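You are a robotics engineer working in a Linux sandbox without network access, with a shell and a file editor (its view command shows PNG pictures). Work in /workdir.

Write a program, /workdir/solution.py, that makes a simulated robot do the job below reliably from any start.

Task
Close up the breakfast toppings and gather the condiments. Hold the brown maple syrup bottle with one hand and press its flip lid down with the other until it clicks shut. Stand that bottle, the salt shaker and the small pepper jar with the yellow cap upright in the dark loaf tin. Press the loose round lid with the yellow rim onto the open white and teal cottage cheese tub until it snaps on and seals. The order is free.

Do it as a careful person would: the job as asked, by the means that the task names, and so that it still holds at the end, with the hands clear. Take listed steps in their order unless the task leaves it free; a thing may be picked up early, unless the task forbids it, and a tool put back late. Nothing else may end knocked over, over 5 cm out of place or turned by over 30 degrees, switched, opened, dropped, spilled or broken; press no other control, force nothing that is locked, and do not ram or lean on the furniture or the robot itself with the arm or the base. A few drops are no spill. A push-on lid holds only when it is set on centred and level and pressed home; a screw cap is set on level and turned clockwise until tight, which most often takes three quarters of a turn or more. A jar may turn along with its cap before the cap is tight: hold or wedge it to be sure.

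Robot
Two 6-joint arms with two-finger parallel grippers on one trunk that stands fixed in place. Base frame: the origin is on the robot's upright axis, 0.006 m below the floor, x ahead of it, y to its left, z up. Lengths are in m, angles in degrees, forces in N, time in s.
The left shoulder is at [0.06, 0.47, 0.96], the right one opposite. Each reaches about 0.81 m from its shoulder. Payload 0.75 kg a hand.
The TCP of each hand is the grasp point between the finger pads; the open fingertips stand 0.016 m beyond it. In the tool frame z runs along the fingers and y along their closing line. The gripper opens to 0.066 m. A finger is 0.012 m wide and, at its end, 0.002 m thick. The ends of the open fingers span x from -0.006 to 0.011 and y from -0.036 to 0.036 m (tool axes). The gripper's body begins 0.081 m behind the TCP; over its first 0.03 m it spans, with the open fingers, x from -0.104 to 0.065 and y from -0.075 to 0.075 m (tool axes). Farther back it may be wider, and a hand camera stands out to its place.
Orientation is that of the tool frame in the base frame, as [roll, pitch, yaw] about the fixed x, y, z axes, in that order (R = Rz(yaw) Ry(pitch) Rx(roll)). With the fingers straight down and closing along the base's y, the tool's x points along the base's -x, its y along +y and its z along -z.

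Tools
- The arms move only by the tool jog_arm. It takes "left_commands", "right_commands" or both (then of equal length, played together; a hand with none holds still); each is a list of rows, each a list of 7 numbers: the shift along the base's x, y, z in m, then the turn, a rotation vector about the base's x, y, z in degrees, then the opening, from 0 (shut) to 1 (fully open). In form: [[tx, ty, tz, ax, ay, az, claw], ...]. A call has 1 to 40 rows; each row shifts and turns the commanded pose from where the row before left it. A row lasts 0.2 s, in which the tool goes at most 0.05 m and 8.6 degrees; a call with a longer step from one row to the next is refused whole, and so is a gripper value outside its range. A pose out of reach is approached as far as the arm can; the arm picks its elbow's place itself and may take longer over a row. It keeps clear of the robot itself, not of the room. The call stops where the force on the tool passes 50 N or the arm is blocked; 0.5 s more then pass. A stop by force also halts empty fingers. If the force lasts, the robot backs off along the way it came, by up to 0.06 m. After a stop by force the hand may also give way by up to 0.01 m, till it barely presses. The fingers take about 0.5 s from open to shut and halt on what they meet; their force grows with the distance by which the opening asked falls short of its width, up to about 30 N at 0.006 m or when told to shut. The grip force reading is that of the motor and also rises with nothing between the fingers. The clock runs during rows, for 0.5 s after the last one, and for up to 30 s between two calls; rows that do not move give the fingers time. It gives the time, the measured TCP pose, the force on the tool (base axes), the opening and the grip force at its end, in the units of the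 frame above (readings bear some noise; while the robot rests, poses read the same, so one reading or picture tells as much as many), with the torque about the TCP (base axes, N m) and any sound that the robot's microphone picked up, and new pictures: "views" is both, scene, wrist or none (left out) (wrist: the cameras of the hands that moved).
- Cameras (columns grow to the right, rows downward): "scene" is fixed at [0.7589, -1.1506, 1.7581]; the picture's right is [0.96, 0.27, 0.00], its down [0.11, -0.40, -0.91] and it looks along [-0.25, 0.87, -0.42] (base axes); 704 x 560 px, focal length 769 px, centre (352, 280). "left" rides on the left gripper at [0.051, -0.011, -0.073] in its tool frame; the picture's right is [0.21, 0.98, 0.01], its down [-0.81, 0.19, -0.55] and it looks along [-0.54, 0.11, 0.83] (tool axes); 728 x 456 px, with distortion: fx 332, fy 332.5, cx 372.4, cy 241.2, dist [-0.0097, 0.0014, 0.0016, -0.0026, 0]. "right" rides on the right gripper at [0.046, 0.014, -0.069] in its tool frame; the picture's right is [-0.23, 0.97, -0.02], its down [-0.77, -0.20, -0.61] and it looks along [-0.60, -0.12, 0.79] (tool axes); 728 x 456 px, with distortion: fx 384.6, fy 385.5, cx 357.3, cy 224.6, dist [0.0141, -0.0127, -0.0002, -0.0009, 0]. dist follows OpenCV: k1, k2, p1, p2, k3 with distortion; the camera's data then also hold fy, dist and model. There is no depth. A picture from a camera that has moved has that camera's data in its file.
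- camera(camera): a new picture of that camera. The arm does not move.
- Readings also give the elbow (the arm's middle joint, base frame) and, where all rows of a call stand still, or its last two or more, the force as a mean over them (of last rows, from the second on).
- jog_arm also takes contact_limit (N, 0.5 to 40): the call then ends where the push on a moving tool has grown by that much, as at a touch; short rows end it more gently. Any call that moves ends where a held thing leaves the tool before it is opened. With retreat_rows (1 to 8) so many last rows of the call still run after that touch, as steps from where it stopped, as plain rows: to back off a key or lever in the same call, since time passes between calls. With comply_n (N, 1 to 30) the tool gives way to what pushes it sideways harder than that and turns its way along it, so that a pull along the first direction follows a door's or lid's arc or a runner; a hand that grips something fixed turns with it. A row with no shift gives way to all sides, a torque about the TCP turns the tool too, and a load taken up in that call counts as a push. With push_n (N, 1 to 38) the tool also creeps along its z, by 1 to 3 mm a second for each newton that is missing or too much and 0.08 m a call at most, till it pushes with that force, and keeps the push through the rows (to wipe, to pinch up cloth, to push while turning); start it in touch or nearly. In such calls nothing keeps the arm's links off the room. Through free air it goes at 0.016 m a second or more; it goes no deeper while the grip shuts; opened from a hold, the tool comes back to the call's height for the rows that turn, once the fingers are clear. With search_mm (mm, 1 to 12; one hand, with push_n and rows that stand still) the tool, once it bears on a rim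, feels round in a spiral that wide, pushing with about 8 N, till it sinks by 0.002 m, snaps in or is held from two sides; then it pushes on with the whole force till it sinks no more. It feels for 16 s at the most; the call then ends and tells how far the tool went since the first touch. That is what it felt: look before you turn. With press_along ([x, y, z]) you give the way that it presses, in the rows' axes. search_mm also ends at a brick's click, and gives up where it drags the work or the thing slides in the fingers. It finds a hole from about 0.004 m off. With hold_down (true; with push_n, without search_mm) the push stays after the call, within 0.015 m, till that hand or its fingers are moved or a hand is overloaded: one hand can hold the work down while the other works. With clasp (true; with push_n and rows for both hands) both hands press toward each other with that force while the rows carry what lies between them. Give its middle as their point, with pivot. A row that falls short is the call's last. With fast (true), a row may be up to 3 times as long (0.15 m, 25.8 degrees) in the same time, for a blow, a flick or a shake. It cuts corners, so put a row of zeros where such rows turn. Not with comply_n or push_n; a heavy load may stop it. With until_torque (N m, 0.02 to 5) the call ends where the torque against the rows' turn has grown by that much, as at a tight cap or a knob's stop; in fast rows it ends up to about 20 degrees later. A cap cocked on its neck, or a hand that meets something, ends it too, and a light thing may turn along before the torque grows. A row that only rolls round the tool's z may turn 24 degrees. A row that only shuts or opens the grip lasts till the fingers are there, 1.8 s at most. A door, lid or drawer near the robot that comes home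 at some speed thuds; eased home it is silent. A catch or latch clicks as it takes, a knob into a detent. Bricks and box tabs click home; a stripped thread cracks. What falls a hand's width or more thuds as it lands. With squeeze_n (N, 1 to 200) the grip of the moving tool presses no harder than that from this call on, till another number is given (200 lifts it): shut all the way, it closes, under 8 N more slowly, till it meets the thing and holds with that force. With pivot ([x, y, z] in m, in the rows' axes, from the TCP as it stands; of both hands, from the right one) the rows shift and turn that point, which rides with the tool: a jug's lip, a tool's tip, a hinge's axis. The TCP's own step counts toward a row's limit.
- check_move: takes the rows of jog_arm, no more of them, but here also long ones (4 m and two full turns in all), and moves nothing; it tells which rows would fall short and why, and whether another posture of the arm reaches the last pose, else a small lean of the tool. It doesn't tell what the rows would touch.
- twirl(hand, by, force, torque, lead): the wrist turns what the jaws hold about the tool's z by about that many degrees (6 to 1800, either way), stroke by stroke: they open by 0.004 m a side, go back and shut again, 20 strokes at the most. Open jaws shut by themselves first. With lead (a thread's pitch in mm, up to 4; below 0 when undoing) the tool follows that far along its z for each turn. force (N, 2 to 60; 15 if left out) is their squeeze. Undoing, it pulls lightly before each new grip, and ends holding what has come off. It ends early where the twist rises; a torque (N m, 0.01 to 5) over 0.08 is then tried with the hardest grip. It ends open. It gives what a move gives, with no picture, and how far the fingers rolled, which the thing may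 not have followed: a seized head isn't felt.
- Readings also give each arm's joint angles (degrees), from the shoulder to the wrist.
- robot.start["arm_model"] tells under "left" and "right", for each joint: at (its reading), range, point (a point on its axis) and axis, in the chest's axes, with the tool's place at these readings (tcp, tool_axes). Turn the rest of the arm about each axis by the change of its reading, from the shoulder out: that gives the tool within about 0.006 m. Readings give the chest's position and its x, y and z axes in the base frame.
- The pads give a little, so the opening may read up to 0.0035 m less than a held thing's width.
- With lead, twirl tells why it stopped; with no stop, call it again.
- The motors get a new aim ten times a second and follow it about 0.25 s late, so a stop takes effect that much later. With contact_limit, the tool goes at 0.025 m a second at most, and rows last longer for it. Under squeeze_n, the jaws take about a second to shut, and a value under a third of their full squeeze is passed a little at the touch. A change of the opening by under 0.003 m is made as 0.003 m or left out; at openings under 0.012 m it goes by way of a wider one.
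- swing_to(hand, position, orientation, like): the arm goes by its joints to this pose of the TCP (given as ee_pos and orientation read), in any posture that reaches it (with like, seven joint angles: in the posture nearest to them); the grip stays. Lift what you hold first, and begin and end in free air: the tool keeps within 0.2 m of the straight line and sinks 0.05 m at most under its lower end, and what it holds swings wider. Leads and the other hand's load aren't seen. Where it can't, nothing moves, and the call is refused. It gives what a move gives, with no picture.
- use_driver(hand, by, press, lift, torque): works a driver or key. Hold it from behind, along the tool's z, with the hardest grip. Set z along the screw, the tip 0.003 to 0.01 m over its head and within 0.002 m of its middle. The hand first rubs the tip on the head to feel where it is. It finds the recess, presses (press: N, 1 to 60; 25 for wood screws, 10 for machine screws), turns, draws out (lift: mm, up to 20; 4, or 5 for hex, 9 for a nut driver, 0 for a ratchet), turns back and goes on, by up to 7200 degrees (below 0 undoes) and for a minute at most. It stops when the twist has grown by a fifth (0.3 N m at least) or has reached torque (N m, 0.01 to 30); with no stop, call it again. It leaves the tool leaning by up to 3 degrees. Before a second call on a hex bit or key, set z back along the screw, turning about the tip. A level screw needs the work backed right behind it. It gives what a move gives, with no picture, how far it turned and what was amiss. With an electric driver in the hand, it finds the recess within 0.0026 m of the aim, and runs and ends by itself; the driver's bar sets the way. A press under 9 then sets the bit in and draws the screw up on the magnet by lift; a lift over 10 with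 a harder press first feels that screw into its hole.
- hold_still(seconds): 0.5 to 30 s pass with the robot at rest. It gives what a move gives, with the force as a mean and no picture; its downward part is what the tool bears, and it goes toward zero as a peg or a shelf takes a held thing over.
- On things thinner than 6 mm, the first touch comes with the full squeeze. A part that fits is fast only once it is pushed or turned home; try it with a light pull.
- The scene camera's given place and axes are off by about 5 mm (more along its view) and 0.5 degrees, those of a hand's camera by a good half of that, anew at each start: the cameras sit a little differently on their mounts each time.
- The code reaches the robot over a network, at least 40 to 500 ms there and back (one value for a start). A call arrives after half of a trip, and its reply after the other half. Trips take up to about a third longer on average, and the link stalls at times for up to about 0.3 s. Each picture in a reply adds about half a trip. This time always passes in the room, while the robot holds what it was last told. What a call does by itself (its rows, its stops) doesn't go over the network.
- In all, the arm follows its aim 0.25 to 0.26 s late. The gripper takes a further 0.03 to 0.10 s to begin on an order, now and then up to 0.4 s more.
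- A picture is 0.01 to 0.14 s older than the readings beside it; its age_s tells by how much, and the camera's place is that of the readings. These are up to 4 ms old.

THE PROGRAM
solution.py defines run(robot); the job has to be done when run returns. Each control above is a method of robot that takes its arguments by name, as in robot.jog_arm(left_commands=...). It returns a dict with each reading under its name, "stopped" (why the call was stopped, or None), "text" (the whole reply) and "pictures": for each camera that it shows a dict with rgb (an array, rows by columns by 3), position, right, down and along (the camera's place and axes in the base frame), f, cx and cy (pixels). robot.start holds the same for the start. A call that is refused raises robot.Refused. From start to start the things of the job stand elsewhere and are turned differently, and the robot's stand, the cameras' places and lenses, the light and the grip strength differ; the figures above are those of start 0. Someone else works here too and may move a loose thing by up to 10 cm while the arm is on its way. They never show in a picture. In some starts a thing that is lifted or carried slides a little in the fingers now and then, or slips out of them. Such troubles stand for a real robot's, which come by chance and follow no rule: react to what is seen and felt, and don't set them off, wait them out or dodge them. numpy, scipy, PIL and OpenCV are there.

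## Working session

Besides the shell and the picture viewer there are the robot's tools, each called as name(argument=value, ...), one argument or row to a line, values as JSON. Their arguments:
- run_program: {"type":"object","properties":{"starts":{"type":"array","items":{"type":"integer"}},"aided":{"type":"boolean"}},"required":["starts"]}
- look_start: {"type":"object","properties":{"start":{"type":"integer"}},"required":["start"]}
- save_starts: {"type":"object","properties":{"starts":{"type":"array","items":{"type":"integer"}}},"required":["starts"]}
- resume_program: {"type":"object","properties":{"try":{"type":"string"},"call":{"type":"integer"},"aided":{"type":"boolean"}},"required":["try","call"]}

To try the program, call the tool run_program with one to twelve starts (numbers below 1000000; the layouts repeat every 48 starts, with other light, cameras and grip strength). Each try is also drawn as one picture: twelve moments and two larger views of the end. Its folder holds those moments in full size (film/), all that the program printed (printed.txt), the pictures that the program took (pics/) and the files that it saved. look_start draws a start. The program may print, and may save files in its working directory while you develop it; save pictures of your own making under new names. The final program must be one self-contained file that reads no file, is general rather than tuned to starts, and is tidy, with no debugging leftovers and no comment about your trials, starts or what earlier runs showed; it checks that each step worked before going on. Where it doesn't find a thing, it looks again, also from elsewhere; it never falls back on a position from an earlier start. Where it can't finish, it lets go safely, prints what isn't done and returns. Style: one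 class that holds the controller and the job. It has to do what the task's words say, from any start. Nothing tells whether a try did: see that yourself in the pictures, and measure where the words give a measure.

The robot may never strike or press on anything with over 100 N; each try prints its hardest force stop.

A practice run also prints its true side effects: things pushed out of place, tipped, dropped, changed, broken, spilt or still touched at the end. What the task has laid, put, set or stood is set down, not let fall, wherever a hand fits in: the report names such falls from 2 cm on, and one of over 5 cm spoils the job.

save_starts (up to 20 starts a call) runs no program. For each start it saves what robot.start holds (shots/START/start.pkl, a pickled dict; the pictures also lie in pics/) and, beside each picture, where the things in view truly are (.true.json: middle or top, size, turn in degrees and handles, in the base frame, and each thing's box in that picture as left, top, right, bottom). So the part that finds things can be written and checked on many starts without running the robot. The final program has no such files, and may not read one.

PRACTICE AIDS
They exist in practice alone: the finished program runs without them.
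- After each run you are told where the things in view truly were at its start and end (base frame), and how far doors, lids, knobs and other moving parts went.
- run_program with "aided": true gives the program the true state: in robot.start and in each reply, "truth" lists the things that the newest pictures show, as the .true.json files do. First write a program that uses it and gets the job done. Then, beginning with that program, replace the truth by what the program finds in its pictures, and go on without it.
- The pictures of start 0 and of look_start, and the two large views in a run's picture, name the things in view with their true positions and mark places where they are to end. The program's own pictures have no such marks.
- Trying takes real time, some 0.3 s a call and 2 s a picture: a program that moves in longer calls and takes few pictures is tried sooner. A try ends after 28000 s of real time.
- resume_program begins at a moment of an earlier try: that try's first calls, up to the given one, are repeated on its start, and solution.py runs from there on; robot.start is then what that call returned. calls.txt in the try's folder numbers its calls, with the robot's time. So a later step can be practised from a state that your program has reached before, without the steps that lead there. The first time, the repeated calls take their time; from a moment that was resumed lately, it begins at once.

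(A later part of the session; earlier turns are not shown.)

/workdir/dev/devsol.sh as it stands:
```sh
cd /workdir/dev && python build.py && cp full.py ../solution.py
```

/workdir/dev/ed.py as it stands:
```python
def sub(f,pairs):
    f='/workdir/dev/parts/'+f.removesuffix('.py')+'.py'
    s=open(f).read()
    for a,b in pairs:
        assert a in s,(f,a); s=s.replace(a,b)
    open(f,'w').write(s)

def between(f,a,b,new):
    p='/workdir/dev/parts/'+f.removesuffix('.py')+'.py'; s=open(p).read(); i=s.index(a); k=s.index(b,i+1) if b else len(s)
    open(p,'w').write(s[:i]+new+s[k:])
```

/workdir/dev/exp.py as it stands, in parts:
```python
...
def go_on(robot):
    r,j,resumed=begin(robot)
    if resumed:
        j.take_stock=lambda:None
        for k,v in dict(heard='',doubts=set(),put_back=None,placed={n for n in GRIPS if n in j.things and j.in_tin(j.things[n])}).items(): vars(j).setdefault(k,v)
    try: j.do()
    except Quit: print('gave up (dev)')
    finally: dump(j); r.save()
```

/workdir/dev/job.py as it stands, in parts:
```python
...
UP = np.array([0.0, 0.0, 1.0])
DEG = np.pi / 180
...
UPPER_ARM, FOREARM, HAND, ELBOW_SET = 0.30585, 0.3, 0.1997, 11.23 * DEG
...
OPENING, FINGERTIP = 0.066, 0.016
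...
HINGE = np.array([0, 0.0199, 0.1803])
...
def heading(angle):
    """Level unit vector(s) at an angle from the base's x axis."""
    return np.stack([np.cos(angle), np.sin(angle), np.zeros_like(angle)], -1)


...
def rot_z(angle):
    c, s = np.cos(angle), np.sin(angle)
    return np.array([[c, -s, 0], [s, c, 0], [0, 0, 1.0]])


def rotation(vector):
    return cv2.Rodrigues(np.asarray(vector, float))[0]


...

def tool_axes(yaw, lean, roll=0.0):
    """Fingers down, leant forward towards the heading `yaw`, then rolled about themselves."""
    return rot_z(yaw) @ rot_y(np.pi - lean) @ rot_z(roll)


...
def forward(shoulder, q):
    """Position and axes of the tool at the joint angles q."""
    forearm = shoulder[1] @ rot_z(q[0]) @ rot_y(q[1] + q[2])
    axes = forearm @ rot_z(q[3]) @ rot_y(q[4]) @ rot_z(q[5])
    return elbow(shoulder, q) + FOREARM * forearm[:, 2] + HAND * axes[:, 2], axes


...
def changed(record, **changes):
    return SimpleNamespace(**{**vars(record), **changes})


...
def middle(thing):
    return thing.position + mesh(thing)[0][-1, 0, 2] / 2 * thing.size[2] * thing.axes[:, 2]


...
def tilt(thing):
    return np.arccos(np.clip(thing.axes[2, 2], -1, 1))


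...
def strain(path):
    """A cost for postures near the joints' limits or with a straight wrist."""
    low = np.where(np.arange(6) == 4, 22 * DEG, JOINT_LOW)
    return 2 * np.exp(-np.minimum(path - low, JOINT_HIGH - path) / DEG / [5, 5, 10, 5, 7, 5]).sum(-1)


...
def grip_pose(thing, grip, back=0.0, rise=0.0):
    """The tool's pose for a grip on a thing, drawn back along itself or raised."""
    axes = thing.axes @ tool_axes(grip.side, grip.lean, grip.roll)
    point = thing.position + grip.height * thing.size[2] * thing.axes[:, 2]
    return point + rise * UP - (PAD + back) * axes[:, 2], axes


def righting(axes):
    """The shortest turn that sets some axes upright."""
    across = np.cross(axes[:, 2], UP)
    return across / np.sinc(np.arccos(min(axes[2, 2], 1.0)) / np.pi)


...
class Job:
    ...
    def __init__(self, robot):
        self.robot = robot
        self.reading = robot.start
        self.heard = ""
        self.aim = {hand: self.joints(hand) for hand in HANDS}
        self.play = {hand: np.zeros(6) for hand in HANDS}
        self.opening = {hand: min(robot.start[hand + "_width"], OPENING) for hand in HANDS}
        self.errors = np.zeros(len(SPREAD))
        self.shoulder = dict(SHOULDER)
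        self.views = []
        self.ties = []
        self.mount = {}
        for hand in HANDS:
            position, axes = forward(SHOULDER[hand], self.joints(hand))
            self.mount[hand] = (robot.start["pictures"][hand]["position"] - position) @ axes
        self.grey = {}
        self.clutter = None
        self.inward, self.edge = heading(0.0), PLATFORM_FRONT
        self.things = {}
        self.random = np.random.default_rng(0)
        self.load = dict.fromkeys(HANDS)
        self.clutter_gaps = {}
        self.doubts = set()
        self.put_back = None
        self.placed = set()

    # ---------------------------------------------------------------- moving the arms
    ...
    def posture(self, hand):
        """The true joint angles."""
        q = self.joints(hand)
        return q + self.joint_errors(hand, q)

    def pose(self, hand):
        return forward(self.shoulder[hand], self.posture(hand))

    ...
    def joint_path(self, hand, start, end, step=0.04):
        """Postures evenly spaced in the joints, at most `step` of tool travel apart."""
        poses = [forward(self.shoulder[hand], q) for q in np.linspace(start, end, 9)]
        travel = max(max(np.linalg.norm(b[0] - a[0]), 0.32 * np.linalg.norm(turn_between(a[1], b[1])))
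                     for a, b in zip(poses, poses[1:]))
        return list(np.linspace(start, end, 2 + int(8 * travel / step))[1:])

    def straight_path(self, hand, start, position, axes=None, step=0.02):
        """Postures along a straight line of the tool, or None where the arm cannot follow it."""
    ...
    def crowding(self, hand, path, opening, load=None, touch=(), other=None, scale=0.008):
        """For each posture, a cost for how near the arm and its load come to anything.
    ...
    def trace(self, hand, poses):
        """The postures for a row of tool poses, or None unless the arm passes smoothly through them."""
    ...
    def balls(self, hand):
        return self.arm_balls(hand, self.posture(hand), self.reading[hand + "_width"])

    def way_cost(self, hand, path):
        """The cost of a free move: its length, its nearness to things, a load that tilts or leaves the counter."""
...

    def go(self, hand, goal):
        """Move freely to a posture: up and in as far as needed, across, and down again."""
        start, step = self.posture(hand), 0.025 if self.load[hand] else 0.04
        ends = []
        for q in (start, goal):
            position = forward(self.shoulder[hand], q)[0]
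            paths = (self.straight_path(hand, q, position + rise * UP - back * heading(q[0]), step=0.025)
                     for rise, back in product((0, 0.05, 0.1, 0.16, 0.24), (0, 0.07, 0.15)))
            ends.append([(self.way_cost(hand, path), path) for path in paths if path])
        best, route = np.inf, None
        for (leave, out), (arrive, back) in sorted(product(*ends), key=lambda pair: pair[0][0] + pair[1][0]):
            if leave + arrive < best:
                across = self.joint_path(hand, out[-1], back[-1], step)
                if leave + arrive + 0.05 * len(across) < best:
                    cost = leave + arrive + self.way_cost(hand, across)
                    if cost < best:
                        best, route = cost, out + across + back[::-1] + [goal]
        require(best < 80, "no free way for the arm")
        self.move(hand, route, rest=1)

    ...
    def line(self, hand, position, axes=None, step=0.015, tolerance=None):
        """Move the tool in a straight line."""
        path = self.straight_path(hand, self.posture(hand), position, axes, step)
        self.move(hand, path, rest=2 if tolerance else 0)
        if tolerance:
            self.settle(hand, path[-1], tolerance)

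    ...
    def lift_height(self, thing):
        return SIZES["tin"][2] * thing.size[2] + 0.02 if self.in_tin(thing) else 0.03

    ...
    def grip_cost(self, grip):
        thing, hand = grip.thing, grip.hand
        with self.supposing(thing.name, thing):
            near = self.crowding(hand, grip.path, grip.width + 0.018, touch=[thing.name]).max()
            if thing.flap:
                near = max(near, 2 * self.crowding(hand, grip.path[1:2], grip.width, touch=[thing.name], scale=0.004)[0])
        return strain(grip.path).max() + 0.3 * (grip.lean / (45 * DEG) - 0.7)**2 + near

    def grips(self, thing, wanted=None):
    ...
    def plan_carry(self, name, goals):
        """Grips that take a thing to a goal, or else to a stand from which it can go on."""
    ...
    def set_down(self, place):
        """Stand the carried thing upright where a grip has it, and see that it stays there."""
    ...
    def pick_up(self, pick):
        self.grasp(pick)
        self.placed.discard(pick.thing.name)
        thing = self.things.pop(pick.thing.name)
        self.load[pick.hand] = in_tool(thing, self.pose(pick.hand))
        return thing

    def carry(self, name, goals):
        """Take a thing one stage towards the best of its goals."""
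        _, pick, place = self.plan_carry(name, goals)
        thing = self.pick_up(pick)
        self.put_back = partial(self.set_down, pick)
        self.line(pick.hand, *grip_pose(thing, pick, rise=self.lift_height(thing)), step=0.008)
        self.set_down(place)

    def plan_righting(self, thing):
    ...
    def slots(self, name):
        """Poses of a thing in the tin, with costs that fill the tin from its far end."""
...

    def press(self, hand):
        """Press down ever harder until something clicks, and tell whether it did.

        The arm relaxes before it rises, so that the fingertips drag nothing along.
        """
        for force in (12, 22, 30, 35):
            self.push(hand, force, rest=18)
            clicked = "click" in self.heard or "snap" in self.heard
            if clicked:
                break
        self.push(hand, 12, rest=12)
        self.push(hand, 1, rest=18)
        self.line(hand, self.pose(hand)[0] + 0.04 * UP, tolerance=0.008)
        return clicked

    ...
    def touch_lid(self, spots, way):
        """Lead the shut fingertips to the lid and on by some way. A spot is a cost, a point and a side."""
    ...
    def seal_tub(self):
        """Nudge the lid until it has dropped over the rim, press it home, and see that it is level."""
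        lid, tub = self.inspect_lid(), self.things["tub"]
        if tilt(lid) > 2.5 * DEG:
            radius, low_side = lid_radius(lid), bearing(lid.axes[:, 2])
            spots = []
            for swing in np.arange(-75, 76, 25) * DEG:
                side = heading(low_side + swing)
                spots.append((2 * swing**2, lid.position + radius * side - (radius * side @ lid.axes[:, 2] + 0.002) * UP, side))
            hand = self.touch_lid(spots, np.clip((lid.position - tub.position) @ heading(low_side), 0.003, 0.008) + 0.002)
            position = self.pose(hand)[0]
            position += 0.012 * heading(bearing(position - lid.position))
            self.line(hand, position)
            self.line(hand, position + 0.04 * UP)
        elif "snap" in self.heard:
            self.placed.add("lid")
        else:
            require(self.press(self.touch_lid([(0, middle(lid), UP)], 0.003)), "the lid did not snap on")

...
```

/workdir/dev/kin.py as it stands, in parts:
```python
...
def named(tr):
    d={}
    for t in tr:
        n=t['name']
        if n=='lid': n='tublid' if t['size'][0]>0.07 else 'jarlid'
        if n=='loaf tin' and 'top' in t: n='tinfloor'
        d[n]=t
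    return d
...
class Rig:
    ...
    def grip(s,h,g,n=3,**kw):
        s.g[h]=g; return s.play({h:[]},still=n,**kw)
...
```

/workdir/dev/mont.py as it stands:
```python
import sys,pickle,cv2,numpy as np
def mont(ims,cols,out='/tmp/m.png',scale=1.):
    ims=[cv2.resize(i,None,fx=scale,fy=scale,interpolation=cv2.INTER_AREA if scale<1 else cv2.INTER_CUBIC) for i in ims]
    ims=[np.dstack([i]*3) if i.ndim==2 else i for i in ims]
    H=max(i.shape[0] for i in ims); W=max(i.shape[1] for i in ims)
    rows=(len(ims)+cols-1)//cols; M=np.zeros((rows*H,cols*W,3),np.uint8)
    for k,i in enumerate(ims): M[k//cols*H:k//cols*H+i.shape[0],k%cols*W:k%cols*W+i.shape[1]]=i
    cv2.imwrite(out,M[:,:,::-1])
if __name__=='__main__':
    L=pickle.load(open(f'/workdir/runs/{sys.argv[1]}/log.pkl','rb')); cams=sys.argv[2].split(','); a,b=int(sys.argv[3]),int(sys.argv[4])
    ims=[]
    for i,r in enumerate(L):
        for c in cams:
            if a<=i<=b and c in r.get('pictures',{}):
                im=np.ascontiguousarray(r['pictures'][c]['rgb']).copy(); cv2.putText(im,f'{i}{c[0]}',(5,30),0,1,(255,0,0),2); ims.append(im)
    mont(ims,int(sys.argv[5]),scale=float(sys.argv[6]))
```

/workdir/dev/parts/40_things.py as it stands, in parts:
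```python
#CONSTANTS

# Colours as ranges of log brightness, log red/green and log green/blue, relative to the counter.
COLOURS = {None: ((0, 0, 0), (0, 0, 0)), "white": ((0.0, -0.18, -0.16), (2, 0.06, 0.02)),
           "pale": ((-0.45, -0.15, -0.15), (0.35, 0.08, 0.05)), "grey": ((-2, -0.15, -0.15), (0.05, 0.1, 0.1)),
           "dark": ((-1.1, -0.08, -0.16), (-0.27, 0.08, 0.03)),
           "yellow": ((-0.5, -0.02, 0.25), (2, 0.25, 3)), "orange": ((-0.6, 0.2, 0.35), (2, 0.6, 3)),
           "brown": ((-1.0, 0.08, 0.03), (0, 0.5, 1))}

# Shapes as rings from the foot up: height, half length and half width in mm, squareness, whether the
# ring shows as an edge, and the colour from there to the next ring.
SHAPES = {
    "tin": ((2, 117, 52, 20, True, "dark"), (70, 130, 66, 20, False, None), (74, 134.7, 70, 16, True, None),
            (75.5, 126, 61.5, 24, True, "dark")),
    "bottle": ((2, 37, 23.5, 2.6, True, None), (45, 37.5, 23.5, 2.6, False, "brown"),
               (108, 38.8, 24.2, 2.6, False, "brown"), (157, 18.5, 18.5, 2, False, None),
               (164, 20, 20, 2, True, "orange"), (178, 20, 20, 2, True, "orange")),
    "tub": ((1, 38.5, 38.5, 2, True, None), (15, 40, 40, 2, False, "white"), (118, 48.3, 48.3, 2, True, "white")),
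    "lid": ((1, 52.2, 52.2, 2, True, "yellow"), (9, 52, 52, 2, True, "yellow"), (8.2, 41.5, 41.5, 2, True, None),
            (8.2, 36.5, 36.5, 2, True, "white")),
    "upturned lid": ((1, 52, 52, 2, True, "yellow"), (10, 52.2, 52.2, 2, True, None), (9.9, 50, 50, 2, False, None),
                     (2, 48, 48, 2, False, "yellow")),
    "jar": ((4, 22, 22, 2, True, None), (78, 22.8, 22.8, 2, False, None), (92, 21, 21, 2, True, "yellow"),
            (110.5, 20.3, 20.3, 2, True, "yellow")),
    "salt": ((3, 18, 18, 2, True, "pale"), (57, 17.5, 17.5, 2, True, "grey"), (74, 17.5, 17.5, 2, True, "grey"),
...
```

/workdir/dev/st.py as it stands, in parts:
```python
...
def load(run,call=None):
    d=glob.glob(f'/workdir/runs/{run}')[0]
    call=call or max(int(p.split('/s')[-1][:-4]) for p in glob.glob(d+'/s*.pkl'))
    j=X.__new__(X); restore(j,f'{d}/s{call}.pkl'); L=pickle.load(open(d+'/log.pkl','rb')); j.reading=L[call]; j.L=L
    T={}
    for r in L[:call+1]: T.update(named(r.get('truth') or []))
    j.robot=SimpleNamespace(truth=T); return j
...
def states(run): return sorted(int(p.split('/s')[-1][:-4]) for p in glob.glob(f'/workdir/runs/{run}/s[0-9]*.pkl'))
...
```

```bash
cd /workdir/dev && cat rec.py st.py
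```

```text
"dev harness: records every call, logs to a file, keeps state for resumes"
import os
os.environ['OMP_NUM_THREADS']=os.environ['OPENBLAS_NUM_THREADS']='1'
import pickle,sys,time,traceback,numpy as np,cv2
from kin import named
cv2.setNumThreads(1)
np.set_printoptions(precision=4,suppress=True,linewidth=200,legacy='1.25')
LOG=None
def log(*a):
    global LOG
    if LOG is None: LOG=open('dev.txt','w')
    print(*a,file=LOG,flush=True)
class Rec:
    def __init__(s,robot):
        s._r=robot; s.start=robot.start; s.Refused=robot.Refused; s.L=[]; s.keep(robot.start); s.truth=named(robot.start.get('truth') or [])
    def keep(s,r):
        s.L.append({**r,'pictures':{c:{k:v for k,v in p.items() if k!='rgb'} for c,p in (r.get('pictures') or {}).items()}})
    def __getattr__(s,n):
        f=getattr(s._r,n)
        def g(**kw):
            r=f(**kw); s.keep({**r,'call':(n,kw)}); new=named(r.get('truth') or [])
            hs=[h for h in('left','right') if h+'_commands' in kw or kw.get('hand')==h]
            x=[l for l in r['text'].split('\n') if not l.startswith(('left_','right_','chest','time','head pan','taken')) and 'joints allow' not in l]
            who=[f.name for f in traceback.extract_stack()[-8:-1] if f.name not in('run','<module>','follow','move','g','w')]
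            if n!='camera': log(f'  #{len(s.L)-1}',r.get('time_s'),'/'.join(who[-3:]),*[f"{h[0]}{len(kw.get(h+'_commands',[]))} {r[h+'_ee_pos']} F{r[h+'_contact_force']} w{r[h+'_width']} {r[h+'_grasp_force']}" for h in hs],r['stopped'] or '',x or '')
            for k,t in new.items():
                o=s.truth.get(k)
                if o and 'centre' in t and k!='jarlid' and (abs(t['now']-o['now'])>2 if 'now' in t else np.abs(np.subtract(t['centre'],o['centre'])).max()>.0015 or abs(t.get('tilt',0)-o.get('tilt',0))>1):
                    log('      TRUE',k,t['centre'],'by',(np.subtract(t['centre'],o['centre'])*1e3).round(),'tilt',t.get('tilt'),'yaw',t.get('yaw'),t.get('now',''))
            s.truth.update(new)
            return r
        return g
    def save(s): pickle.dump(s.L,open('log.pkl','wb'))
def dump(j,name=None):
    n=len(j.robot.L)-1
    d={k:v for k,v in vars(j).items() if k not in('robot','views','ties','reading') and not callable(v)}; pickle.dump(d,open(f'{name or "s%d"%n}.pkl','wb')); log('STATE at call',n,'cpu',round(time.process_time()))
def restore(j,path):
    vars(j).update(pickle.load(open(path,'rb')))
    for t in [*j.things.values(),*j.load.values()]:
        if t: vars(t).setdefault('upturned',False)
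"offline: load a dumped state"
from exp import *
from mont import mont
from ov import overlay
import rec,glob
rec.LOG=sys.stdout
def load(run,call=None):
    d=glob.glob(f'/workdir/runs/{run}')[0]
    call=call or max(int(p.split('/s')[-1][:-4]) for p in glob.glob(d+'/s*.pkl'))
    j=X.__new__(X); restore(j,f'{d}/s{call}.pkl'); L=pickle.load(open(d+'/log.pkl','rb')); j.reading=L[call]; j.L=L
    T={}
    for r in L[:call+1]: T.update(named(r.get('truth') or []))
    j.robot=SimpleNamespace(truth=T); return j
def views_at(j,run,call):
    d=glob.glob(f'/workdir/runs/{run}')[0]; out=[]; keep=j.reading
    for c,p in j.L[call]['pictures'].items():
        files=sorted(glob.glob(f'{d}/pics/*_{c}.png'),key=lambda f:int(f.split('/')[-1].split('_')[0]))
        later=sum(c in r['pictures'] for r in j.L[call+1:]); j.reading=j.L[call]
        out.append(j.make_view(c,{**p,'rgb':cv2.imread(files[-1-later])[:,:,::-1]}))
    j.reading=keep; return out
import re
def states(run): return sorted(int(p.split('/s')[-1][:-4]) for p in glob.glob(f'/workdir/runs/{run}/s[0-9]*.pkl'))
def surveyed(run):
    "state after take_stock with its views; truth as at the start"
    c=states(run)[0]; j=load(run,c); j.views=[v for k in range(c+1) for v in views_at(j,run,k)]; T={}
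    for r in j.L[::-1]: T.update(named(r.get('truth') or []))
    j.T=T; return j
```

```bash
cd /workdir && cut -c1-200 runs/058_start0/dev.txt | grep -v "^STATE" | sed -n '/did not click/,/lay_lid/p' | sed "s/\['stops so far.*//" | head -52; grep -h "#101 " runs/058_start0/dev.txt
```

```text
TROUBLE RuntimeError('the flip lid did not click')
STEP let_go ['right']
  #109 307.0 attempt/let_go/relax r1 [0.2598, -0.4702, 1.2372] F[8.4, -0.2, 14.1] w0.0 0.0  
STEP let_go ['left']
  #110 307.9 attempt/let_go/relax l1 [0.2486, 0.0592, 1.0549] F[0.0, -6.8, -5.7] w0.066 0.1  
STEP locate ['bottle']
  #111 311.9 locate/look_at/go l16 [0.241, 0.0975, 1.1418] F[-0.9, 13.0, -8.2] w0.066 0.0  
  #112 312.8 locate/look_at/take_pictures l1 [0.241, 0.0974, 1.1418] F[-1.6, 13.4, -7.3] w0.066 0.1  
  #113 317.2 locate/look_at/go l17 [0.3655, 0.1074, 1.1543] F[-14.9, 13.9, -14.7] w0.066 0.1  
  #114 318.1 locate/look_at/take_pictures l1 [0.3655, 0.1074, 1.1544] F[-8.8, 7.4, -6.6] w0.066 0.0  
LOCATED bottle [0.3097 0.0262 0.9278] yaw163 tilt0.0 fit0.54/0.65 s3.0 shift [-2.9  0.1  0. ]
STEP shut_bottle []
  #115 324.9 shut_bottle/grasp/go l25 [0.2384, 0.0591, 1.0512] F[0.3, -1.6, 6.1] w0.066 0.1  
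  #116 325.8 confirm/confirm/take_pictures l1 [0.2384, 0.0591, 1.0512] F[-0.4, -0.8, 5.8] w0.066 0.0  
CONFIRM bottle [0.3111 0.0256 0.9278] yaw163 tilt0.0 fit0.54/0.65 s3.0 shift [ 1.4 -0.6  0. ]
  #117 327.9 shut_bottle/grasp/line l4 [0.2516, 0.0467, 1.0498] F[-1.0, 12.6, -1.0] w0.066 0.0  
  #118 329.1 grasp/line/settle l3 [0.2536, 0.0465, 1.0518] F[0.2, 11.9, 0.9] w0.066 0.1  
  #119 331.4 shut_bottle/grasp/line l8 [0.3049, 0.034, 1.0317] F[-3.6, 12.8, 0.8] w0.066 0.0  
  #120 332.7 grasp/line/settle l3 [0.3044, 0.0319, 1.0321] F[-3.4, 13.9, 0.2] w0.066 0.1  
  #121 334.2 shut_bottle/grasp/set_fingers l3 [0.305, 0.0311, 1.0321] F[-0.7, 10.2, 2.1] w0.0486 30.4  
  #122 338.5 attempt/shut_bottle/go r18 [0.2849, -0.0618, 1.1577] F[-9.3, -12.2, -11.4] w0.0 0.1  
  #123 340.6 attempt/shut_bottle/line r7 [0.2855, -0.0631, 1.1157] F[10.4, 15.6, 7.0] w0.0 0.0  
  #124 342.1 attempt/shut_bottle/line r4 [0.2918, -0.045, 1.1266] F[-8.7, -14.5, -10.0] w0.0 0.1  
  #125 343.6 attempt/shut_bottle/line r4 [0.2968, -0.029, 1.1377] F[-8.5, -15.2, -10.6] w0.0 0.1  
  #126 345.1 attempt/shut_bottle/line r4 [0.3023, -0.0122, 1.1489] F[-9.3, -17.1, -13.6] w0.0 0.1  
  #127 346.3 attempt/shut_bottle/line r3 [0.3084, 0.0047, 1.1451] F[-11.5, -17.2, -13.3] w0.0 0.0  
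  #128 347.4 attempt/shut_bottle/line r2 [0.3089, 0.0136, 1.1393] F[-8.6, -17.3, -10.3] w0.0 0.1  
  #129 348.5 attempt/shut_bottle/line r2 [0.3107, 0.0177, 1.1355] F[-1.7, -3.2, 2.5] w0.0 0.0  
  #130 352.8 shut_bottle/press/push r18 [0.3112, 0.0188, 1.1343] F[6.3, 12.0, 23.9] w0.0 0.1  
  #131 357.1 shut_bottle/press/push r18 [0.3105, 0.0182, 1.1333] F[8.4, 13.3, 35.6] w0.0 0.0  
  #132 361.3 shut_bottle/press/push r18 [0.3106, 0.0182, 1.1329] F[9.7, 16.3, 45.4] w0.0 0.0  
  #133 362.5 shut_bottle/press/push r18 [0.3108, 0.0174, 1.1337] F[-6.0, -10.9, -8.1] w0.0 0.1 stopped in row 3 (right hand): the force on the tool passed its limit at 50 N (the readings are from afte
  #134 365.6 shut_bottle/press/push r12 [0.3107, 0.0176, 1.133] F[7.6, 12.3, 21.0] w0.0 0.7  
  #135 369.9 shut_bottle/press/push r18 [0.31, 0.0168, 1.1333] F[4.2, 4.7, 14.0] w0.0 0.1  
  #136 371.6 shut_bottle/press/line r5 [0.3102, 0.0176, 1.1526] F[-11.0, -16.0, -12.0] w0.0 0.3  
  #137 372.8 press/line/settle r3 [0.3098, 0.0154, 1.1727] F[-10.1, -17.2, -13.4] w0.0 0.0  
  #138 377.6 shut_bottle/park/go r20 [0.2608, -0.4698, 1.2408] F[2.8, 1.0, -8.9] w0.0 0.1  
  #139 379.0 shut_bottle/release/set_fingers l3 [0.3053, 0.0316, 1.0318] F[-0.6, -3.6, 0.4] w0.0655 0.1  
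  #140 381.1 shut_bottle/release/line l7 [0.2462, 0.0505, 1.0568] F[1.1, -15.0, -2.2] w0.0655 0.1  
STEP carry ['bottle']
PLAN bottle 1.7 l h0.169 l45 r0 c0.1 q[-50.   5.  87. -33.  55.  50.] -> l h0.169 l45 r0 c0.1 q[ 12.  12.  77.  10.  47. -13.] [0.607  0.6164 0.9327]
  #141 389.2 pick_up/grasp/go l35 [0.3105, 0.066, 1.1313] F[-0.2, 0.0, 5.5] w0.0655 0.1  
  #142 390.1 confirm/confirm/take_pictures l1 [0.3105, 0.0659, 1.1313] F[0.0, 0.2, 5.0] w0.0655 0.0  
CONFIRM bottle [0.3097 0.0242 0.9278] yaw163 tilt0.0 fit0.54/0.65 s3.0 shift [-1.4 -1.4  0. ]
  #143 392.0 pick_up/grasp/line l3 [0.306, 0.055, 1.127] F[0.5, -0.2, 5.5] w0.0595 0.0  
  #144 393.9 pick_up/grasp/line l6 [0.3067, 0.0321, 1.1034] F[1.5, 0.9, 5.9] w0.0595 0.1  
  #145 395.2 grasp/line/settle l3 [0.3072, 0.0317, 1.1047] F[-7.9, 10.9, -5.7] w0.0595 0.1  
  #146 396.4 grasp/line/settle l3 [0.3065, 0.0312, 1.1051] F[-6.6, 8.2, -4.8] w0.0595 0.0  
  #147 397.7 grasp/line/settle l3 [0.3076, 0.0331, 1.1077] F[-10.1, 9.7, -6.5] w0.0595 0.1  
  #148 399.2 pick_up/grasp/set_fingers l3 [0.3075, 0.0331, 1.1079] F[-10.7, 9.2, -0.8] w0.0395 30.1  
  #149 400.7 attempt/carry/line l4 [0.3092, 0.034, 1.1339] F[-3.4, 3.1, -12.3] w0.0395 30.4  
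      TRUE maple flavor bottle [0.309, 0.027, 1.044] by [ 3.  2. 26.] tilt 1 yaw 160.0 
  #101 287.4 shut_bottle/press/push r18 [0.3137, 0.0192, 1.1337] F[-3.5, -7.8, -6.1] w0.0 0.1 stopped in row 2 (right hand): the force on the tool passed its limit at 50 N (the readings are from after the stop); the commanded pose is now the measured one ['stops so far: 1, the hardest at 50 N', 'stopped in row 2 (right hand): the force on the tool passed its limit at 50 N (the readings are from after the stop); the commanded pose is now the measured one']
```

```bash
cd /workdir && for d in runs/0[45]*; do [ -f $d/dev.txt ] && { n=$(grep -c "shut_bottle/press/push" $d/dev.txt); [ $n -gt 0 ] && { echo "== $d"; grep "shut_bottle/press/push" $d/dev.txt | head -n -2 | sed 's/.*push //' | cut -c1-110 | tail -2; }; }; done 2>/dev/null | tail -70
```

```text
== runs/053_start12
r18 [0.2777, -0.0184, 1.0055] F[10.7, 6.5, 17.3] w0.0 18.4  
r18 [0.2781, -0.0181, 1.0044] F[10.3, 0.5, 27.6] w0.0 18.8  ['heard: click']
== runs/053_start14
l18 [0.2842, 0.0601, 0.9654] F[0.5, -8.4, 17.0] w0.0 17.0  ['heard: click']
== runs/053_start22
l18 [0.2377, 0.1307, 0.9892] F[-1.2, -0.7, 18.9] w0.0 25.6  ['heard: click']
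== runs/053_start26
r18 [0.3244, 0.0093, 0.9606] F[0.0, 3.4, 16.0] w0.0 25.8  ['heard: click']
== runs/053_start27
l18 [0.2835, 0.0953, 0.975] F[2.0, 1.3, 18.6] w0.0 26.2  ['heard: click']
== runs/053_start37
r18 [0.2831, 0.0697, 0.9816] F[-2.2, 10.5, 17.0] w0.0 26.5  
r18 [0.2878, 0.0745, 0.9797] F[1.4, 17.4, 28.4] w0.0 25.7  ['heard: click']
== runs/057_start11
r18 [0.1189, -0.0702, 1.0338] F[3.9, 3.0, 16.5] w0.0 21.4  ['heard: click']
== runs/057_start24
r18 [0.3421, 0.0102, 1.0957] F[11.1, 17.8, 23.9] w0.0 26.2  ['heard: click']
== runs/057_start27
l18 [0.2791, 0.098, 0.9764] F[4.5, 0.1, 19.3] w0.0 26.0  
l18 [0.2802, 0.0957, 0.9751] F[3.0, 3.8, 29.6] w0.0 26.1  ['heard: click']
== runs/057_start37
r18 [0.2826, 0.0703, 0.9819] F[-1.0, 11.6, 17.4] w0.0 26.2  
r18 [0.2869, 0.0749, 0.98] F[1.3, 11.7, 26.8] w0.0 26.0  ['heard: click']
== runs/057_start39
l18 [0.4175, 0.0194, 1.1261] F[9.6, -9.4, 23.4] w0.0 24.0  ['heard: click']
== runs/057_start9
r18 [0.1188, -0.0584, 1.0358] F[4.0, 6.9, 18.7] w0.0 25.9  ['heard: click']
== runs/058_start0
r18 [0.3106, 0.0182, 1.1329] F[9.7, 16.3, 45.4] w0.0 0.0  ['stops so far: 1, the hardest at 50 N']
r18 [0.3108, 0.0174, 1.1337] F[-6.0, -10.9, -8.1] w0.0 0.1 stopped in row 3 (right hand): the force on the too
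== runs/058_start11
l18 [0.1116, 0.0507, 1.0452] F[4.1, -2.9, 19.2] w0.0 19.3  ['heard: click']
== runs/058_start27
l18 [0.2809, 0.0984, 0.9803] F[1.6, 2.5, 15.9] w0.0 25.8  
l18 [0.2819, 0.096, 0.9791] F[3.8, 3.5, 29.9] w0.0 26.3  ['heard: click']
== runs/058_start3
r18 [0.3031, -0.0223, 1.0934] F[9.0, 9.7, 21.9] w0.0 17.8  ['heard: click']
== runs/058_start4
l18 [0.4101, 0.0462, 1.1153] F[8.8, -10.0, 21.3] w0.0 22.0  ['heard: click']
== runs/058_start9
r18 [0.1303, 0.0524, 1.0279] F[-1.9, 12.4, 20.2] w0.0 25.6  ['heard: click']
```

```bash
cd /workdir/dev && export OMP_NUM_THREADS=1 OPENBLAS_NUM_THREADS=1 && python - <<'EOF'
from st import *
import re
for d in sorted(glob.glob('/workdir/runs/05[3-8]_*')):
    run=d.split('/')[-1]
    try: txt=open(d+'/dev.txt').read()
    except: continue
    calls=[int(m) for m in re.findall(r'#(\d+) \S+ shut_bottle/press/push',txt)]
    if not calls: continue
    c=max(s for s in states(run) if s<calls[0]); j=load(run,c)
    out=[]
    for k in calls[:-2]:
        j.reading=j.L[k]; hand='left' if 'left_commands' in j.L[k]['call'][1] else 'right'
        T={}
        for r in j.L[:k+1]: T.update(named(r.get('truth') or []))
        b=T['maple flavor bottle']; f=T['maple flavor bottle flip lid']
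        p,a=j.pose(hand); tip=p+FINGERTIP*a[:,2]
        R=rot_z(b['yaw']*DEG); rel=(tip-f['centre'])@R
        out.append((j.L[k]['call'][1]['push_n'],(rel*1e3).round(),f['now'],'click' in j.L[k]['text']))
    print(run,hand,(R.T@a[:,2]).round(2),(R.T@a[:,0]).round(2),*out[:3],sep=' | ')
print(f)
EOF
```

```text
053_start12 | right | [-0.22 -0.55 -0.8 ] | [ 0.16  0.79 -0.59] | (12, array([  4., -12.,   9.]), 4.1, False) | (22, array([  3., -11.,   9.]), -0.0, True)
053_start14 | left | [-0.17 -0.56 -0.81] | [-0.2  -0.78  0.59] | (12, array([ 6., -5.,  6.]), -0.0, True)
053_start22 | left | [-0.01 -0.74 -0.68] | [-0.01  0.68 -0.74] | (12, array([ -1., -17.,  12.]), -0.0, True)
053_start26 | right | [ 0.16 -0.57 -0.81] | [ 0.2  -0.78  0.59] | (12, array([  3., -16.,   6.]), -0.0, True)
053_start27 | left | [-0.12 -0.59 -0.8 ] | [-0.2  -0.78  0.6 ] | (12, array([ 10., -14.,   5.]), 0.3, True)
053_start37 | right | [ 0.58 -0.5  -0.64] | [-0.41  0.5  -0.76] | (12, array([  2., -14.,  11.]), 4.0, False) | (22, array([ 10., -14.,  12.]), -0.0, True)
057_start11 | right | [-0.01 -0.73 -0.69] | [-0.02  0.69 -0.73] | (12, array([ -5., -11.,  11.]), -0.0, True)
057_start24 | right | [-0.02 -0.63 -0.77] | [-0.    0.77 -0.63] | (12, array([ -5., -19.,  10.]), -0.0, True)
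057_start27 | left | [-0.12 -0.59 -0.8 ] | [-0.2  -0.77  0.6 ] | (12, array([  6., -11.,   5.]), 3.8, False) | (22, array([  7., -10.,   5.]), -0.0, True)
057_start37 | right | [ 0.56 -0.51 -0.66] | [-0.43  0.5  -0.75] | (12, array([  2., -12.,  11.]), 4.2, False) | (22, array([  8., -14.,  12.]), -0.0, True)
057_start39 | left | [ 0.03 -0.6  -0.8 ] | [-0.03  0.8  -0.6 ] | (12, array([-0., -9.,  8.]), 0.1, True)
057_start9 | right | [ 0.01 -0.73 -0.68] | [-0.03  0.68 -0.73] | (12, array([-3., -9., 10.]), -0.0, True)
058_start0 | right | [ 0.02 -0.67 -0.74] | [-0.06  0.74 -0.67] | (12, array([ -6., -14.,   8.]), 4.4, False) | (22, array([ -6., -14.,   8.]), 3.9, False) | (30, array([ -6., -14.,   9.]), 3.4, False)
058_start11 | left | [ 0.   -0.59 -0.81] | [ 0.01  0.81 -0.59] | (12, array([-1., -7., 10.]), -0.0, True)
058_start27 | left | [-0.11 -0.6  -0.8 ] | [ 0.18  0.77 -0.61] | (12, array([ 7., -9.,  9.]), 4.4, False) | (22, array([ 9., -9.,  9.]), -0.0, True)
058_start3 | right | [-0.01 -0.74 -0.68] | [-0.01  0.68 -0.74] | (12, array([  0., -12.,  11.]), -0.0, True)
058_start4 | left | [ 0.  -0.6 -0.8] | [ 0.01  0.8  -0.6 ] | (12, array([  4., -13.,   9.]), -0.0, True)
058_start9 | right | [-0.01 -0.6  -0.8 ] | [-0.04 -0.8   0.6 ] | (12, array([ -2., -13.,   4.]), -0.0, True)
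{'name': 'maple flavor bottle flip lid', 'centre': [0.117, 0.06, 1.011], 'handles': [[0.131, 0.077, 1.007]], 'moves': 'turns', 'axis': [0.75, -0.66, 0.0], 'pivot': [0.103, 0.045, 1.007], 'now': -0.0, 'shut_open': [0.0, 150.0]}
```

```bash
cd /workdir && cut -c1-220 runs/058_start27/dev.txt | grep  "^STEP\|^PLAN\|^TROUBLE\|^STATE\|^LOAD" | sed -n '/shut_bottle/,$p' | head -30; cd dev; export OMP_NUM_THREADS=1 OPENBLAS_NUM_THREADS=1; python - <<'EOF'
from st import *
j=load('058_start27'); h='left'
print(j.posture(h)/DEG, j.load[h].position, {n:t.position for n,t in j.things.items()})
j2=load('058_start27',152); _,pick,place=j2.plan_carry('bottle',j2.slots('bottle'))
goal=place.path[0]; print(goal/DEG)
for q in (j.posture(h),goal):
    p=forward(j.shoulder[h],q)[0]
    for rise,back in product((0,.05,.1,.16,.24),(0,.07,.15)):
        path=j.straight_path(h,q,p+rise*UP-back*heading(q[0]),step=.025)
        if path: print(rise,back,round(j.way_cost(h,path),1),j.crowding(h,path,.035,j.load[h],other=j.balls('right'),scale=.012).round(1))
    print()
EOF
```

```text
STEP shut_bottle []
STATE at call 86 cpu 65
STEP carry ['bottle']
PLAN bottle 1.5 l h0.169 l60 r180 c0.1 q[-35.  21. 104. -63.  76. -58.] -> l h0.169 l60 r180 c0.2 q[-51.  38.  72.  60.  86.  69.] [0.5109 0.205  0.8035]
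TROUBLE RuntimeError('no free way for the arm')
STEP let_go ['left']
STEP set_down []
LOAD bottle same vs true [ 6.5 -2.5 -1.1] 1 1
STEP let_go ['right']
STATE at call 109 cpu 71
STEP carry ['bottle']
PLAN bottle 1.5 l h0.169 l60 r180 c0.1 q[-35.  23. 100. -61.  79. -58.] -> l h0.169 l60 r180 c0.2 q[-51.  38.  72.  60.  86.  69.] [0.5109 0.205  0.8035]
TROUBLE RuntimeError('no free way for the arm')
STEP let_go ['left']
STEP set_down []
LOAD bottle same vs true [ 7.1 -1.4 -1. ] 1 1
STEP let_go ['right']
STATE at call 130 cpu 76
STEP carry ['bottle']
PLAN bottle 1.5 l h0.169 l60 r180 c0.1 q[-35.  22. 102. -62.  77. -59.] -> l h0.169 l60 r180 c0.2 q[-51.  38.  72.  60.  86.  69.] [0.5109 0.205  0.8035]
TROUBLE RuntimeError('no free way for the arm')
STEP let_go ['left']
STEP set_down []
LOAD bottle SLID [2.4 1.4 8.2] [-1.1  4.1  0.1] fit 0.61 vs true [ 6.7 -1.6 -0. ] 3 3
STEP let_go ['right']
STATE at call 152 cpu 82
STEP carry ['bottle']
PLAN bottle 1.5 l h0.169 l60 r180 c0.1 q[-35.  21. 103. -64.  75. -59.] -> l h0.169 l60 r180 c0.2 q[-51.  38.  72.  60.  86.  69.] [0.5109 0.205  0.8035]
TROUBLE RuntimeError('no free way for the arm')
STATE at call 158 cpu 86
[-34.9087  18.8989 101.0482 -62.3505  76.5205 -63.5528] [-0.1269 -0.0008  0.0813] {'tin': array([0.5379, 0.1607, 0.7992]), 'tub': array([ 0.4541, -0.1381,  0.7992]), 'lid': array([ 0.3049, -0.2625,  0.7992]), 'salt': array([0.5702, 0.1049, 0.8035]), 'jar': array([0.5374, 0.1574, 0.8035])}
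PLAN bottle 1.5 l h0.169 l60 r180 c0.1 q[-35.  21. 103. -64.  75. -59.] -> l h0.169 l60 r180 c0.2 q[-51.  38.  72.  60.  86.  69.] [0.5109 0.205  0.8035]
[-50.5377  33.4528  63.4875  59.4729  92.4465  80.4236]
0 0 0.6 [0.5]
0 0.07 2.3 [0.5 0.5 0.6]
0 0.15 193.5 [0.5 0.5 0.5 1.7 7.1 9.1 9.1]
0.05 0 0.3 [0.1 0.  0. ]
0.05 0.07 1.2 [0.2 0.1 0.1 0.1]
0.05 0.15 4.6 [0.3 0.2 0.3 0.7 0.5 0.3 0.1]
0.1 0 0.4 [0.1 0.  0.  0.  0. ]
0.1 0.07 1.1 [0.1 0.  0.  0.  0. ]
0.1 0.15 3.1 [0.2 0.1 0.1 0.1 0.  0.  0.  0. ]
0.16 0 0.5 [0.1 0.  0.  0.  0.  0.  0. ]
0.16 0.07 1.4 [0.1 0.  0.  0.  0.  0.  0. ]
0.16 0.15 3.1 [0.1 0.  0.  0.  0.  0.  0.  0.  0. ]
0.24 0 0.7 [0.1 0.  0.  0.  0.  0.  0.  0.  0.  0. ]
0.24 0.07 1.9 [0.1 0.  0.  0.  0.  0.  0.  0.  0.  0. ]
0.24 0.15 4.0 [0.1 0.  0.  0.  0.  0.  0.  0.  0.  0.  0.  0. ]

0 0 1.4 [1.3]
0 0.07 1.4 [0.4 0.4 0.4]
0 0.15 2.4 [0.4 0.4 0.4 0.4 0.3 0.1 0. ]
0.05 0 1.8 [1.1 0.4 0.1]
0.05 0.07 0.7 [0.4 0.1 0.  0. ]
0.05 0.15 0.9 [0.3 0.1 0.1 0.  0.  0.  0. ]
0.1 0 1.7 [1.  0.2 0.  0.  0. ]
0.1 0.07 0.8 [0.4 0.1 0.  0.  0. ]
0.1 0.15 0.9 [0.3 0.1 0.  0.  0.  0.  0.  0. ]
0.16 0.07 1.1 [0.5 0.1 0.  0.  0.  0.  0. ]
0.16 0.15 1.0 [0.4 0.1 0.  0.  0.  0.  0.  0.  0. ]
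0.24 0.15 1.5 [0.4 0.1 0.  0.  0.  0.  0.  0.  0.  0.  0.  0. ]
```

```bash
cd /workdir/dev && cat ed.py && grep -n "righting(" parts/*.py | cut -c1-170 && grep -h "heard" ../runs/05[3-8]*/dev.txt | sed 's/.*\[.heard/heard/' | sort | uniq -c
```

```text
def sub(f,pairs):
    f='/workdir/dev/parts/'+f.removesuffix('.py')+'.py'
    s=open(f).read()
    for a,b in pairs:
        assert a in s,(f,a); s=s.replace(a,b)
    open(f,'w').write(s)

def between(f,a,b,new):
    p='/workdir/dev/parts/'+f.removesuffix('.py')+'.py'; s=open(p).read(); i=s.index(a); k=s.index(b,i+1) if b else len(s)
    open(p,'w').write(s[:i]+new+s[k:])
parts/60_carry.py:19:def righting(axes):
parts/60_carry.py:174:        axes = rotation(righting(axes @ load.axes)) @ axes
parts/60_carry.py:201:    def plan_righting(self, thing):
parts/60_carry.py:207:            stages = [moved(thing, part * np.array([x, y, 0]), rot_z(part**1.5 * swing * DEG) @ rotation(part * righting(thing.axes)), pivot)
parts/60_carry.py:226:        _, grip, stages = self.plan_righting(self.things[name])
parts/90_job.py:54:            self.things[thing.name] = changed(thing, axes=rotation(righting(thing.axes)) @ thing.axes,
     17 heard: click']
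      1 heard: snap', 'stops so far: 2, the hardest at 50 N']
     12 heard: snap']
      1 heard: thud']
```

```bash
cd /workdir/dev && python - <<'EOF'
from ed import *
sub('60_carry',[('''def righting(axes):
    """The shortest turn that sets some axes upright."""
    across = np.cross(axes[:, 2], UP)
    return across / np.sinc(np.arccos(min(axes[2, 2], 1.0)) / np.pi)


''',''),
('axes = rotation(righting(axes @ load.axes)) @ axes','axes = rotation(righting(axes @ load.axes[:, 2])) @ axes'),
('rotation(part * righting(thing.axes))','rotation(part * righting(thing.axes[:, 2]))'),
('''        self.put_back = None
#BODY''','''        self.put_back = None
        self.failed_grips = []
#BODY'''),
('''        return strain(grip.path).max() + 0.3 * (grip.lean / (45 * DEG) - 0.7)**2 + near
''','''        failures = self.failed_grips.count((thing.name, hand, grip.lean, grip.roll))
        return strain(grip.path).max() + 0.3 * (grip.lean / (45 * DEG) - 0.7)**2 + near + 0.3 * failures**2
'''),
('''        thing = self.pick_up(pick)
        self.put_back = partial(self.set_down, pick)
        self.line(pick.hand, *grip_pose(thing, pick, rise=self.lift_height(thing)), step=0.008)
        self.set_down(place)
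''','''        self.failed_grips.append((name, pick.hand, pick.lean, pick.roll))
        thing = self.pick_up(pick)
        self.put_back = partial(self.set_down, pick)
        self.line(pick.hand, *grip_pose(thing, pick, rise=self.lift_height(thing)), step=0.008)
        self.set_down(place)
        self.failed_grips.pop()
''')])
sub('90_job',[('righting(thing.axes))','righting(thing.axes[:, 2]))')])
sub('00_head',[('''def tool_axes(''','''def righting(axis):
    """The shortest turn that sets an axis upright."""
    return np.cross(axis, UP) / np.sinc(np.arccos(min(axis[2], 1.0)) / np.pi)


def tool_axes(''')])
sub('50_plan',[('''    def go(self, hand, goal):
''','''    def kept_upright(self, hand, path):
        """A path with the wrist turned, as far as it can be, so that the load does not tilt."""
        upright, poses = self.pose(hand)[1][2], [forward(self.shoulder[hand], q) for q in path]
        for part in (1, 0.7, 0.4):
            level = [rotation(part * righting(axes @ upright)) @ axes for _, axes in poses]
            traced = self.trace(hand, [(position + HAND * (new - old)[:, 2], new)
                                       for (position, old), new in zip(poses, level)])
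            if traced is not None and np.abs(traced - path)[[0, -1]].max() < 20 * DEG:
                return list(traced)
        return path

    def go(self, hand, goal):
'''),
('''                across = self.joint_path(hand, out[-1], back[-1], step)
''','''                across = self.joint_path(hand, out[-1], back[-1], step)
                if self.load[hand] and self.load[hand].name != "lid":
                    across = self.kept_upright(hand, across)
''')])
between('70_flap','#CONSTANTS','#BODY','''#CONSTANTS

# The way of the fingertips that swings the flip lid over, behind and above its hinge, and the distances
# from the hinge at which they then press.
SWEEP = ((0.058, 0.045), (0.058, -0.004), (0.036, 0.002), (0.018, 0.018), (0.0, 0.028), (-0.016, 0.026),
         (-0.026, 0.02), (-0.032, 0.016))
LEVERS = (0.029, 0.035, 0.04)
#FUNCTIONS

def by_hinge(bottle, behind, above):
    return bottle.position + bottle.axes @ (HINGE * bottle.size[2] + [0, behind * bottle.size[2], above])


def sweep_poses(bottle, stance):
    axes = bottle.axes @ stance
    return [(by_hinge(bottle, *point) - FINGERTIP * axes[:, 2], axes) for point in SWEEP]


def pressing_pose(bottle, stance, lever):
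    """The tool's pose with the lowest corner of its fingertips just over the flip lid."""
    axes = bottle.axes @ stance
    return by_hinge(bottle, -lever, 0.012) - axes @ [0.009 if axes[2, 0] < 0 else -0.005, 0, FINGERTIP], axes

''')
sub('70_flap',[('''    def press(self, hand):
        """Press down ever harder until something clicks, and tell whether it did.
''','''    def press(self, hand, sound):
        """Press down ever harder until a sound is heard, and tell whether it was.
'''),
('''            clicked = "click" in self.heard or "snap" in self.heard
            if clicked:
''','''            if sound in self.heard:
'''),('return clicked','return sound in self.heard'),
('''        self.heard = ""
        for position, axes in sweep_poses(bottle, stance)[1:]:
            self.line(hand, position, axes, step=0.006)
        if self.press(hand) or bottle.flap < 4 * DEG:
            self.things["bottle"] = changed(bottle, flap=0)
''','''        for position, axes in sweep_poses(bottle, stance)[1:-1]:
            self.line(hand, position, axes, step=0.006)
        for lever in LEVERS:
            self.line(hand, *pressing_pose(bottle, stance, lever), step=0.006, tolerance=0.003)
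            if self.press(hand, "click"):
                self.things["bottle"] = changed(bottle, flap=0)
                break
''')])
sub('80_lid',[('self.press(self.touch_lid([(0, middle(lid), UP)], 0.003))','self.press(self.touch_lid([(0, middle(lid), UP)], 0.003), "snap")')])
s=open('exp.py').read().replace("dict(heard='',","dict(heard='',failed_grips=[],"); open('exp.py','w').write(s)
s=open('rec.py').read().replace("    for t in [*j.things","    vars(j).setdefault('failed_grips',[])\n    for t in [*j.things"); open('rec.py','w').write(s)
EOF
sh devsol.sh; ls ../runs/058_start0/*.pkl; echo /workdir/runs/058_start0/s82.pkl > resume.txt
```

```text
../runs/058_start0/log.pkl
../runs/058_start0/s110.pkl
../runs/058_start0/s114.pkl
../runs/058_start0/s140.pkl
../runs/058_start0/s164.pkl
../runs/058_start0/s179.pkl
../runs/058_start0/s208.pkl
../runs/058_start0/s21.pkl
../runs/058_start0/s226.pkl
../runs/058_start0/s232.pkl
../runs/058_start0/s239.pkl
../runs/058_start0/s39.pkl
../runs/058_start0/s59.pkl
../runs/058_start0/s82.pkl
```

resume_program(
  try="058_start0",
  call=82,
  aided=true,
)

```text
start 0: the program ran to its end; ended at 581 s after 135 calls; force stops 1, the hardest at 50 N; side effects: none; picture: runs/059_start0/film.png
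truly, at the start (base frame, m): maple flavor bottle middle [0.45, 0.551, 1.017], turned -43.0 degrees; maple flavor bottle flip lid middle [0.474, 0.577, 1.123], turned to 126.0 degrees (shut 0.0, open 150.0); loaf tin top [0.674, 0.608, 0.933], turned -6.0 degrees; spice jar middle [0.355, 0.768, 0.982], turned 1.0 degrees; salt shaker middle [0.307, 0.295, 0.972], turned 141.0 degrees; dairy tub middle [0.504, 0.235, 0.987], turned -17.0 degrees; pastry blender middle [0.417, -0.33, 0.944], turned -94.0 degrees; lid middle [0.355, 0.768, 1.03], turned 1.0 degrees; kitchen scale tare button middle [0.572, -0.394, 0.949], slid to -0.0 (shut 0.0, open 0.002); lid middle [0.36, 0.131, 0.933], turned -50.0 degrees; kitchen scale middle [0.665, -0.336, 0.938], turned -91.0 degrees; loaf tin middle [0.674, 0.608, 0.966], turned -6.0 degrees; flour ramekin middle [0.367, -0.082, 0.953], turned -69.0 degrees
truly, at the end (base frame, m): maple flavor bottle middle [0.606, 0.615, 1.022], turned -84.0 degrees; maple flavor bottle flip lid middle [0.606, 0.615, 1.116], turned to -0.0 degrees (shut 0.0, open 150.0); spice jar middle [0.662, 0.612, 0.986], turned 55.0 degrees; salt shaker middle [0.724, 0.599, 0.977], turned -150.0 degrees; dairy tub middle [0.503, 0.235, 0.987], turned -17.0 degrees; pastry blender middle [0.417, -0.33, 0.944], turned -94.0 degrees; lid middle [0.503, 0.235, 1.044], turned -25.0 degrees; kitchen scale tare button middle [0.572, -0.394, 0.949], slid to -0.0 (shut 0.0, open 0.002)
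truly, parts that move: maple flavor bottle flip lid turns from 0 (shut) to 150 (open) degrees: 126 at the start, -0 to 126.1 on the way, -0 at the end; kitchen scale tare button slides from 0 (shut) to 2 (open) mm: -0 at the start, -0 to -0 on the way, -0 at the end; island right drawer slides from 0 (shut) to 429 (open) mm: 0 at the start, 0 to 0 on the way, 0 at the end
All done.
```

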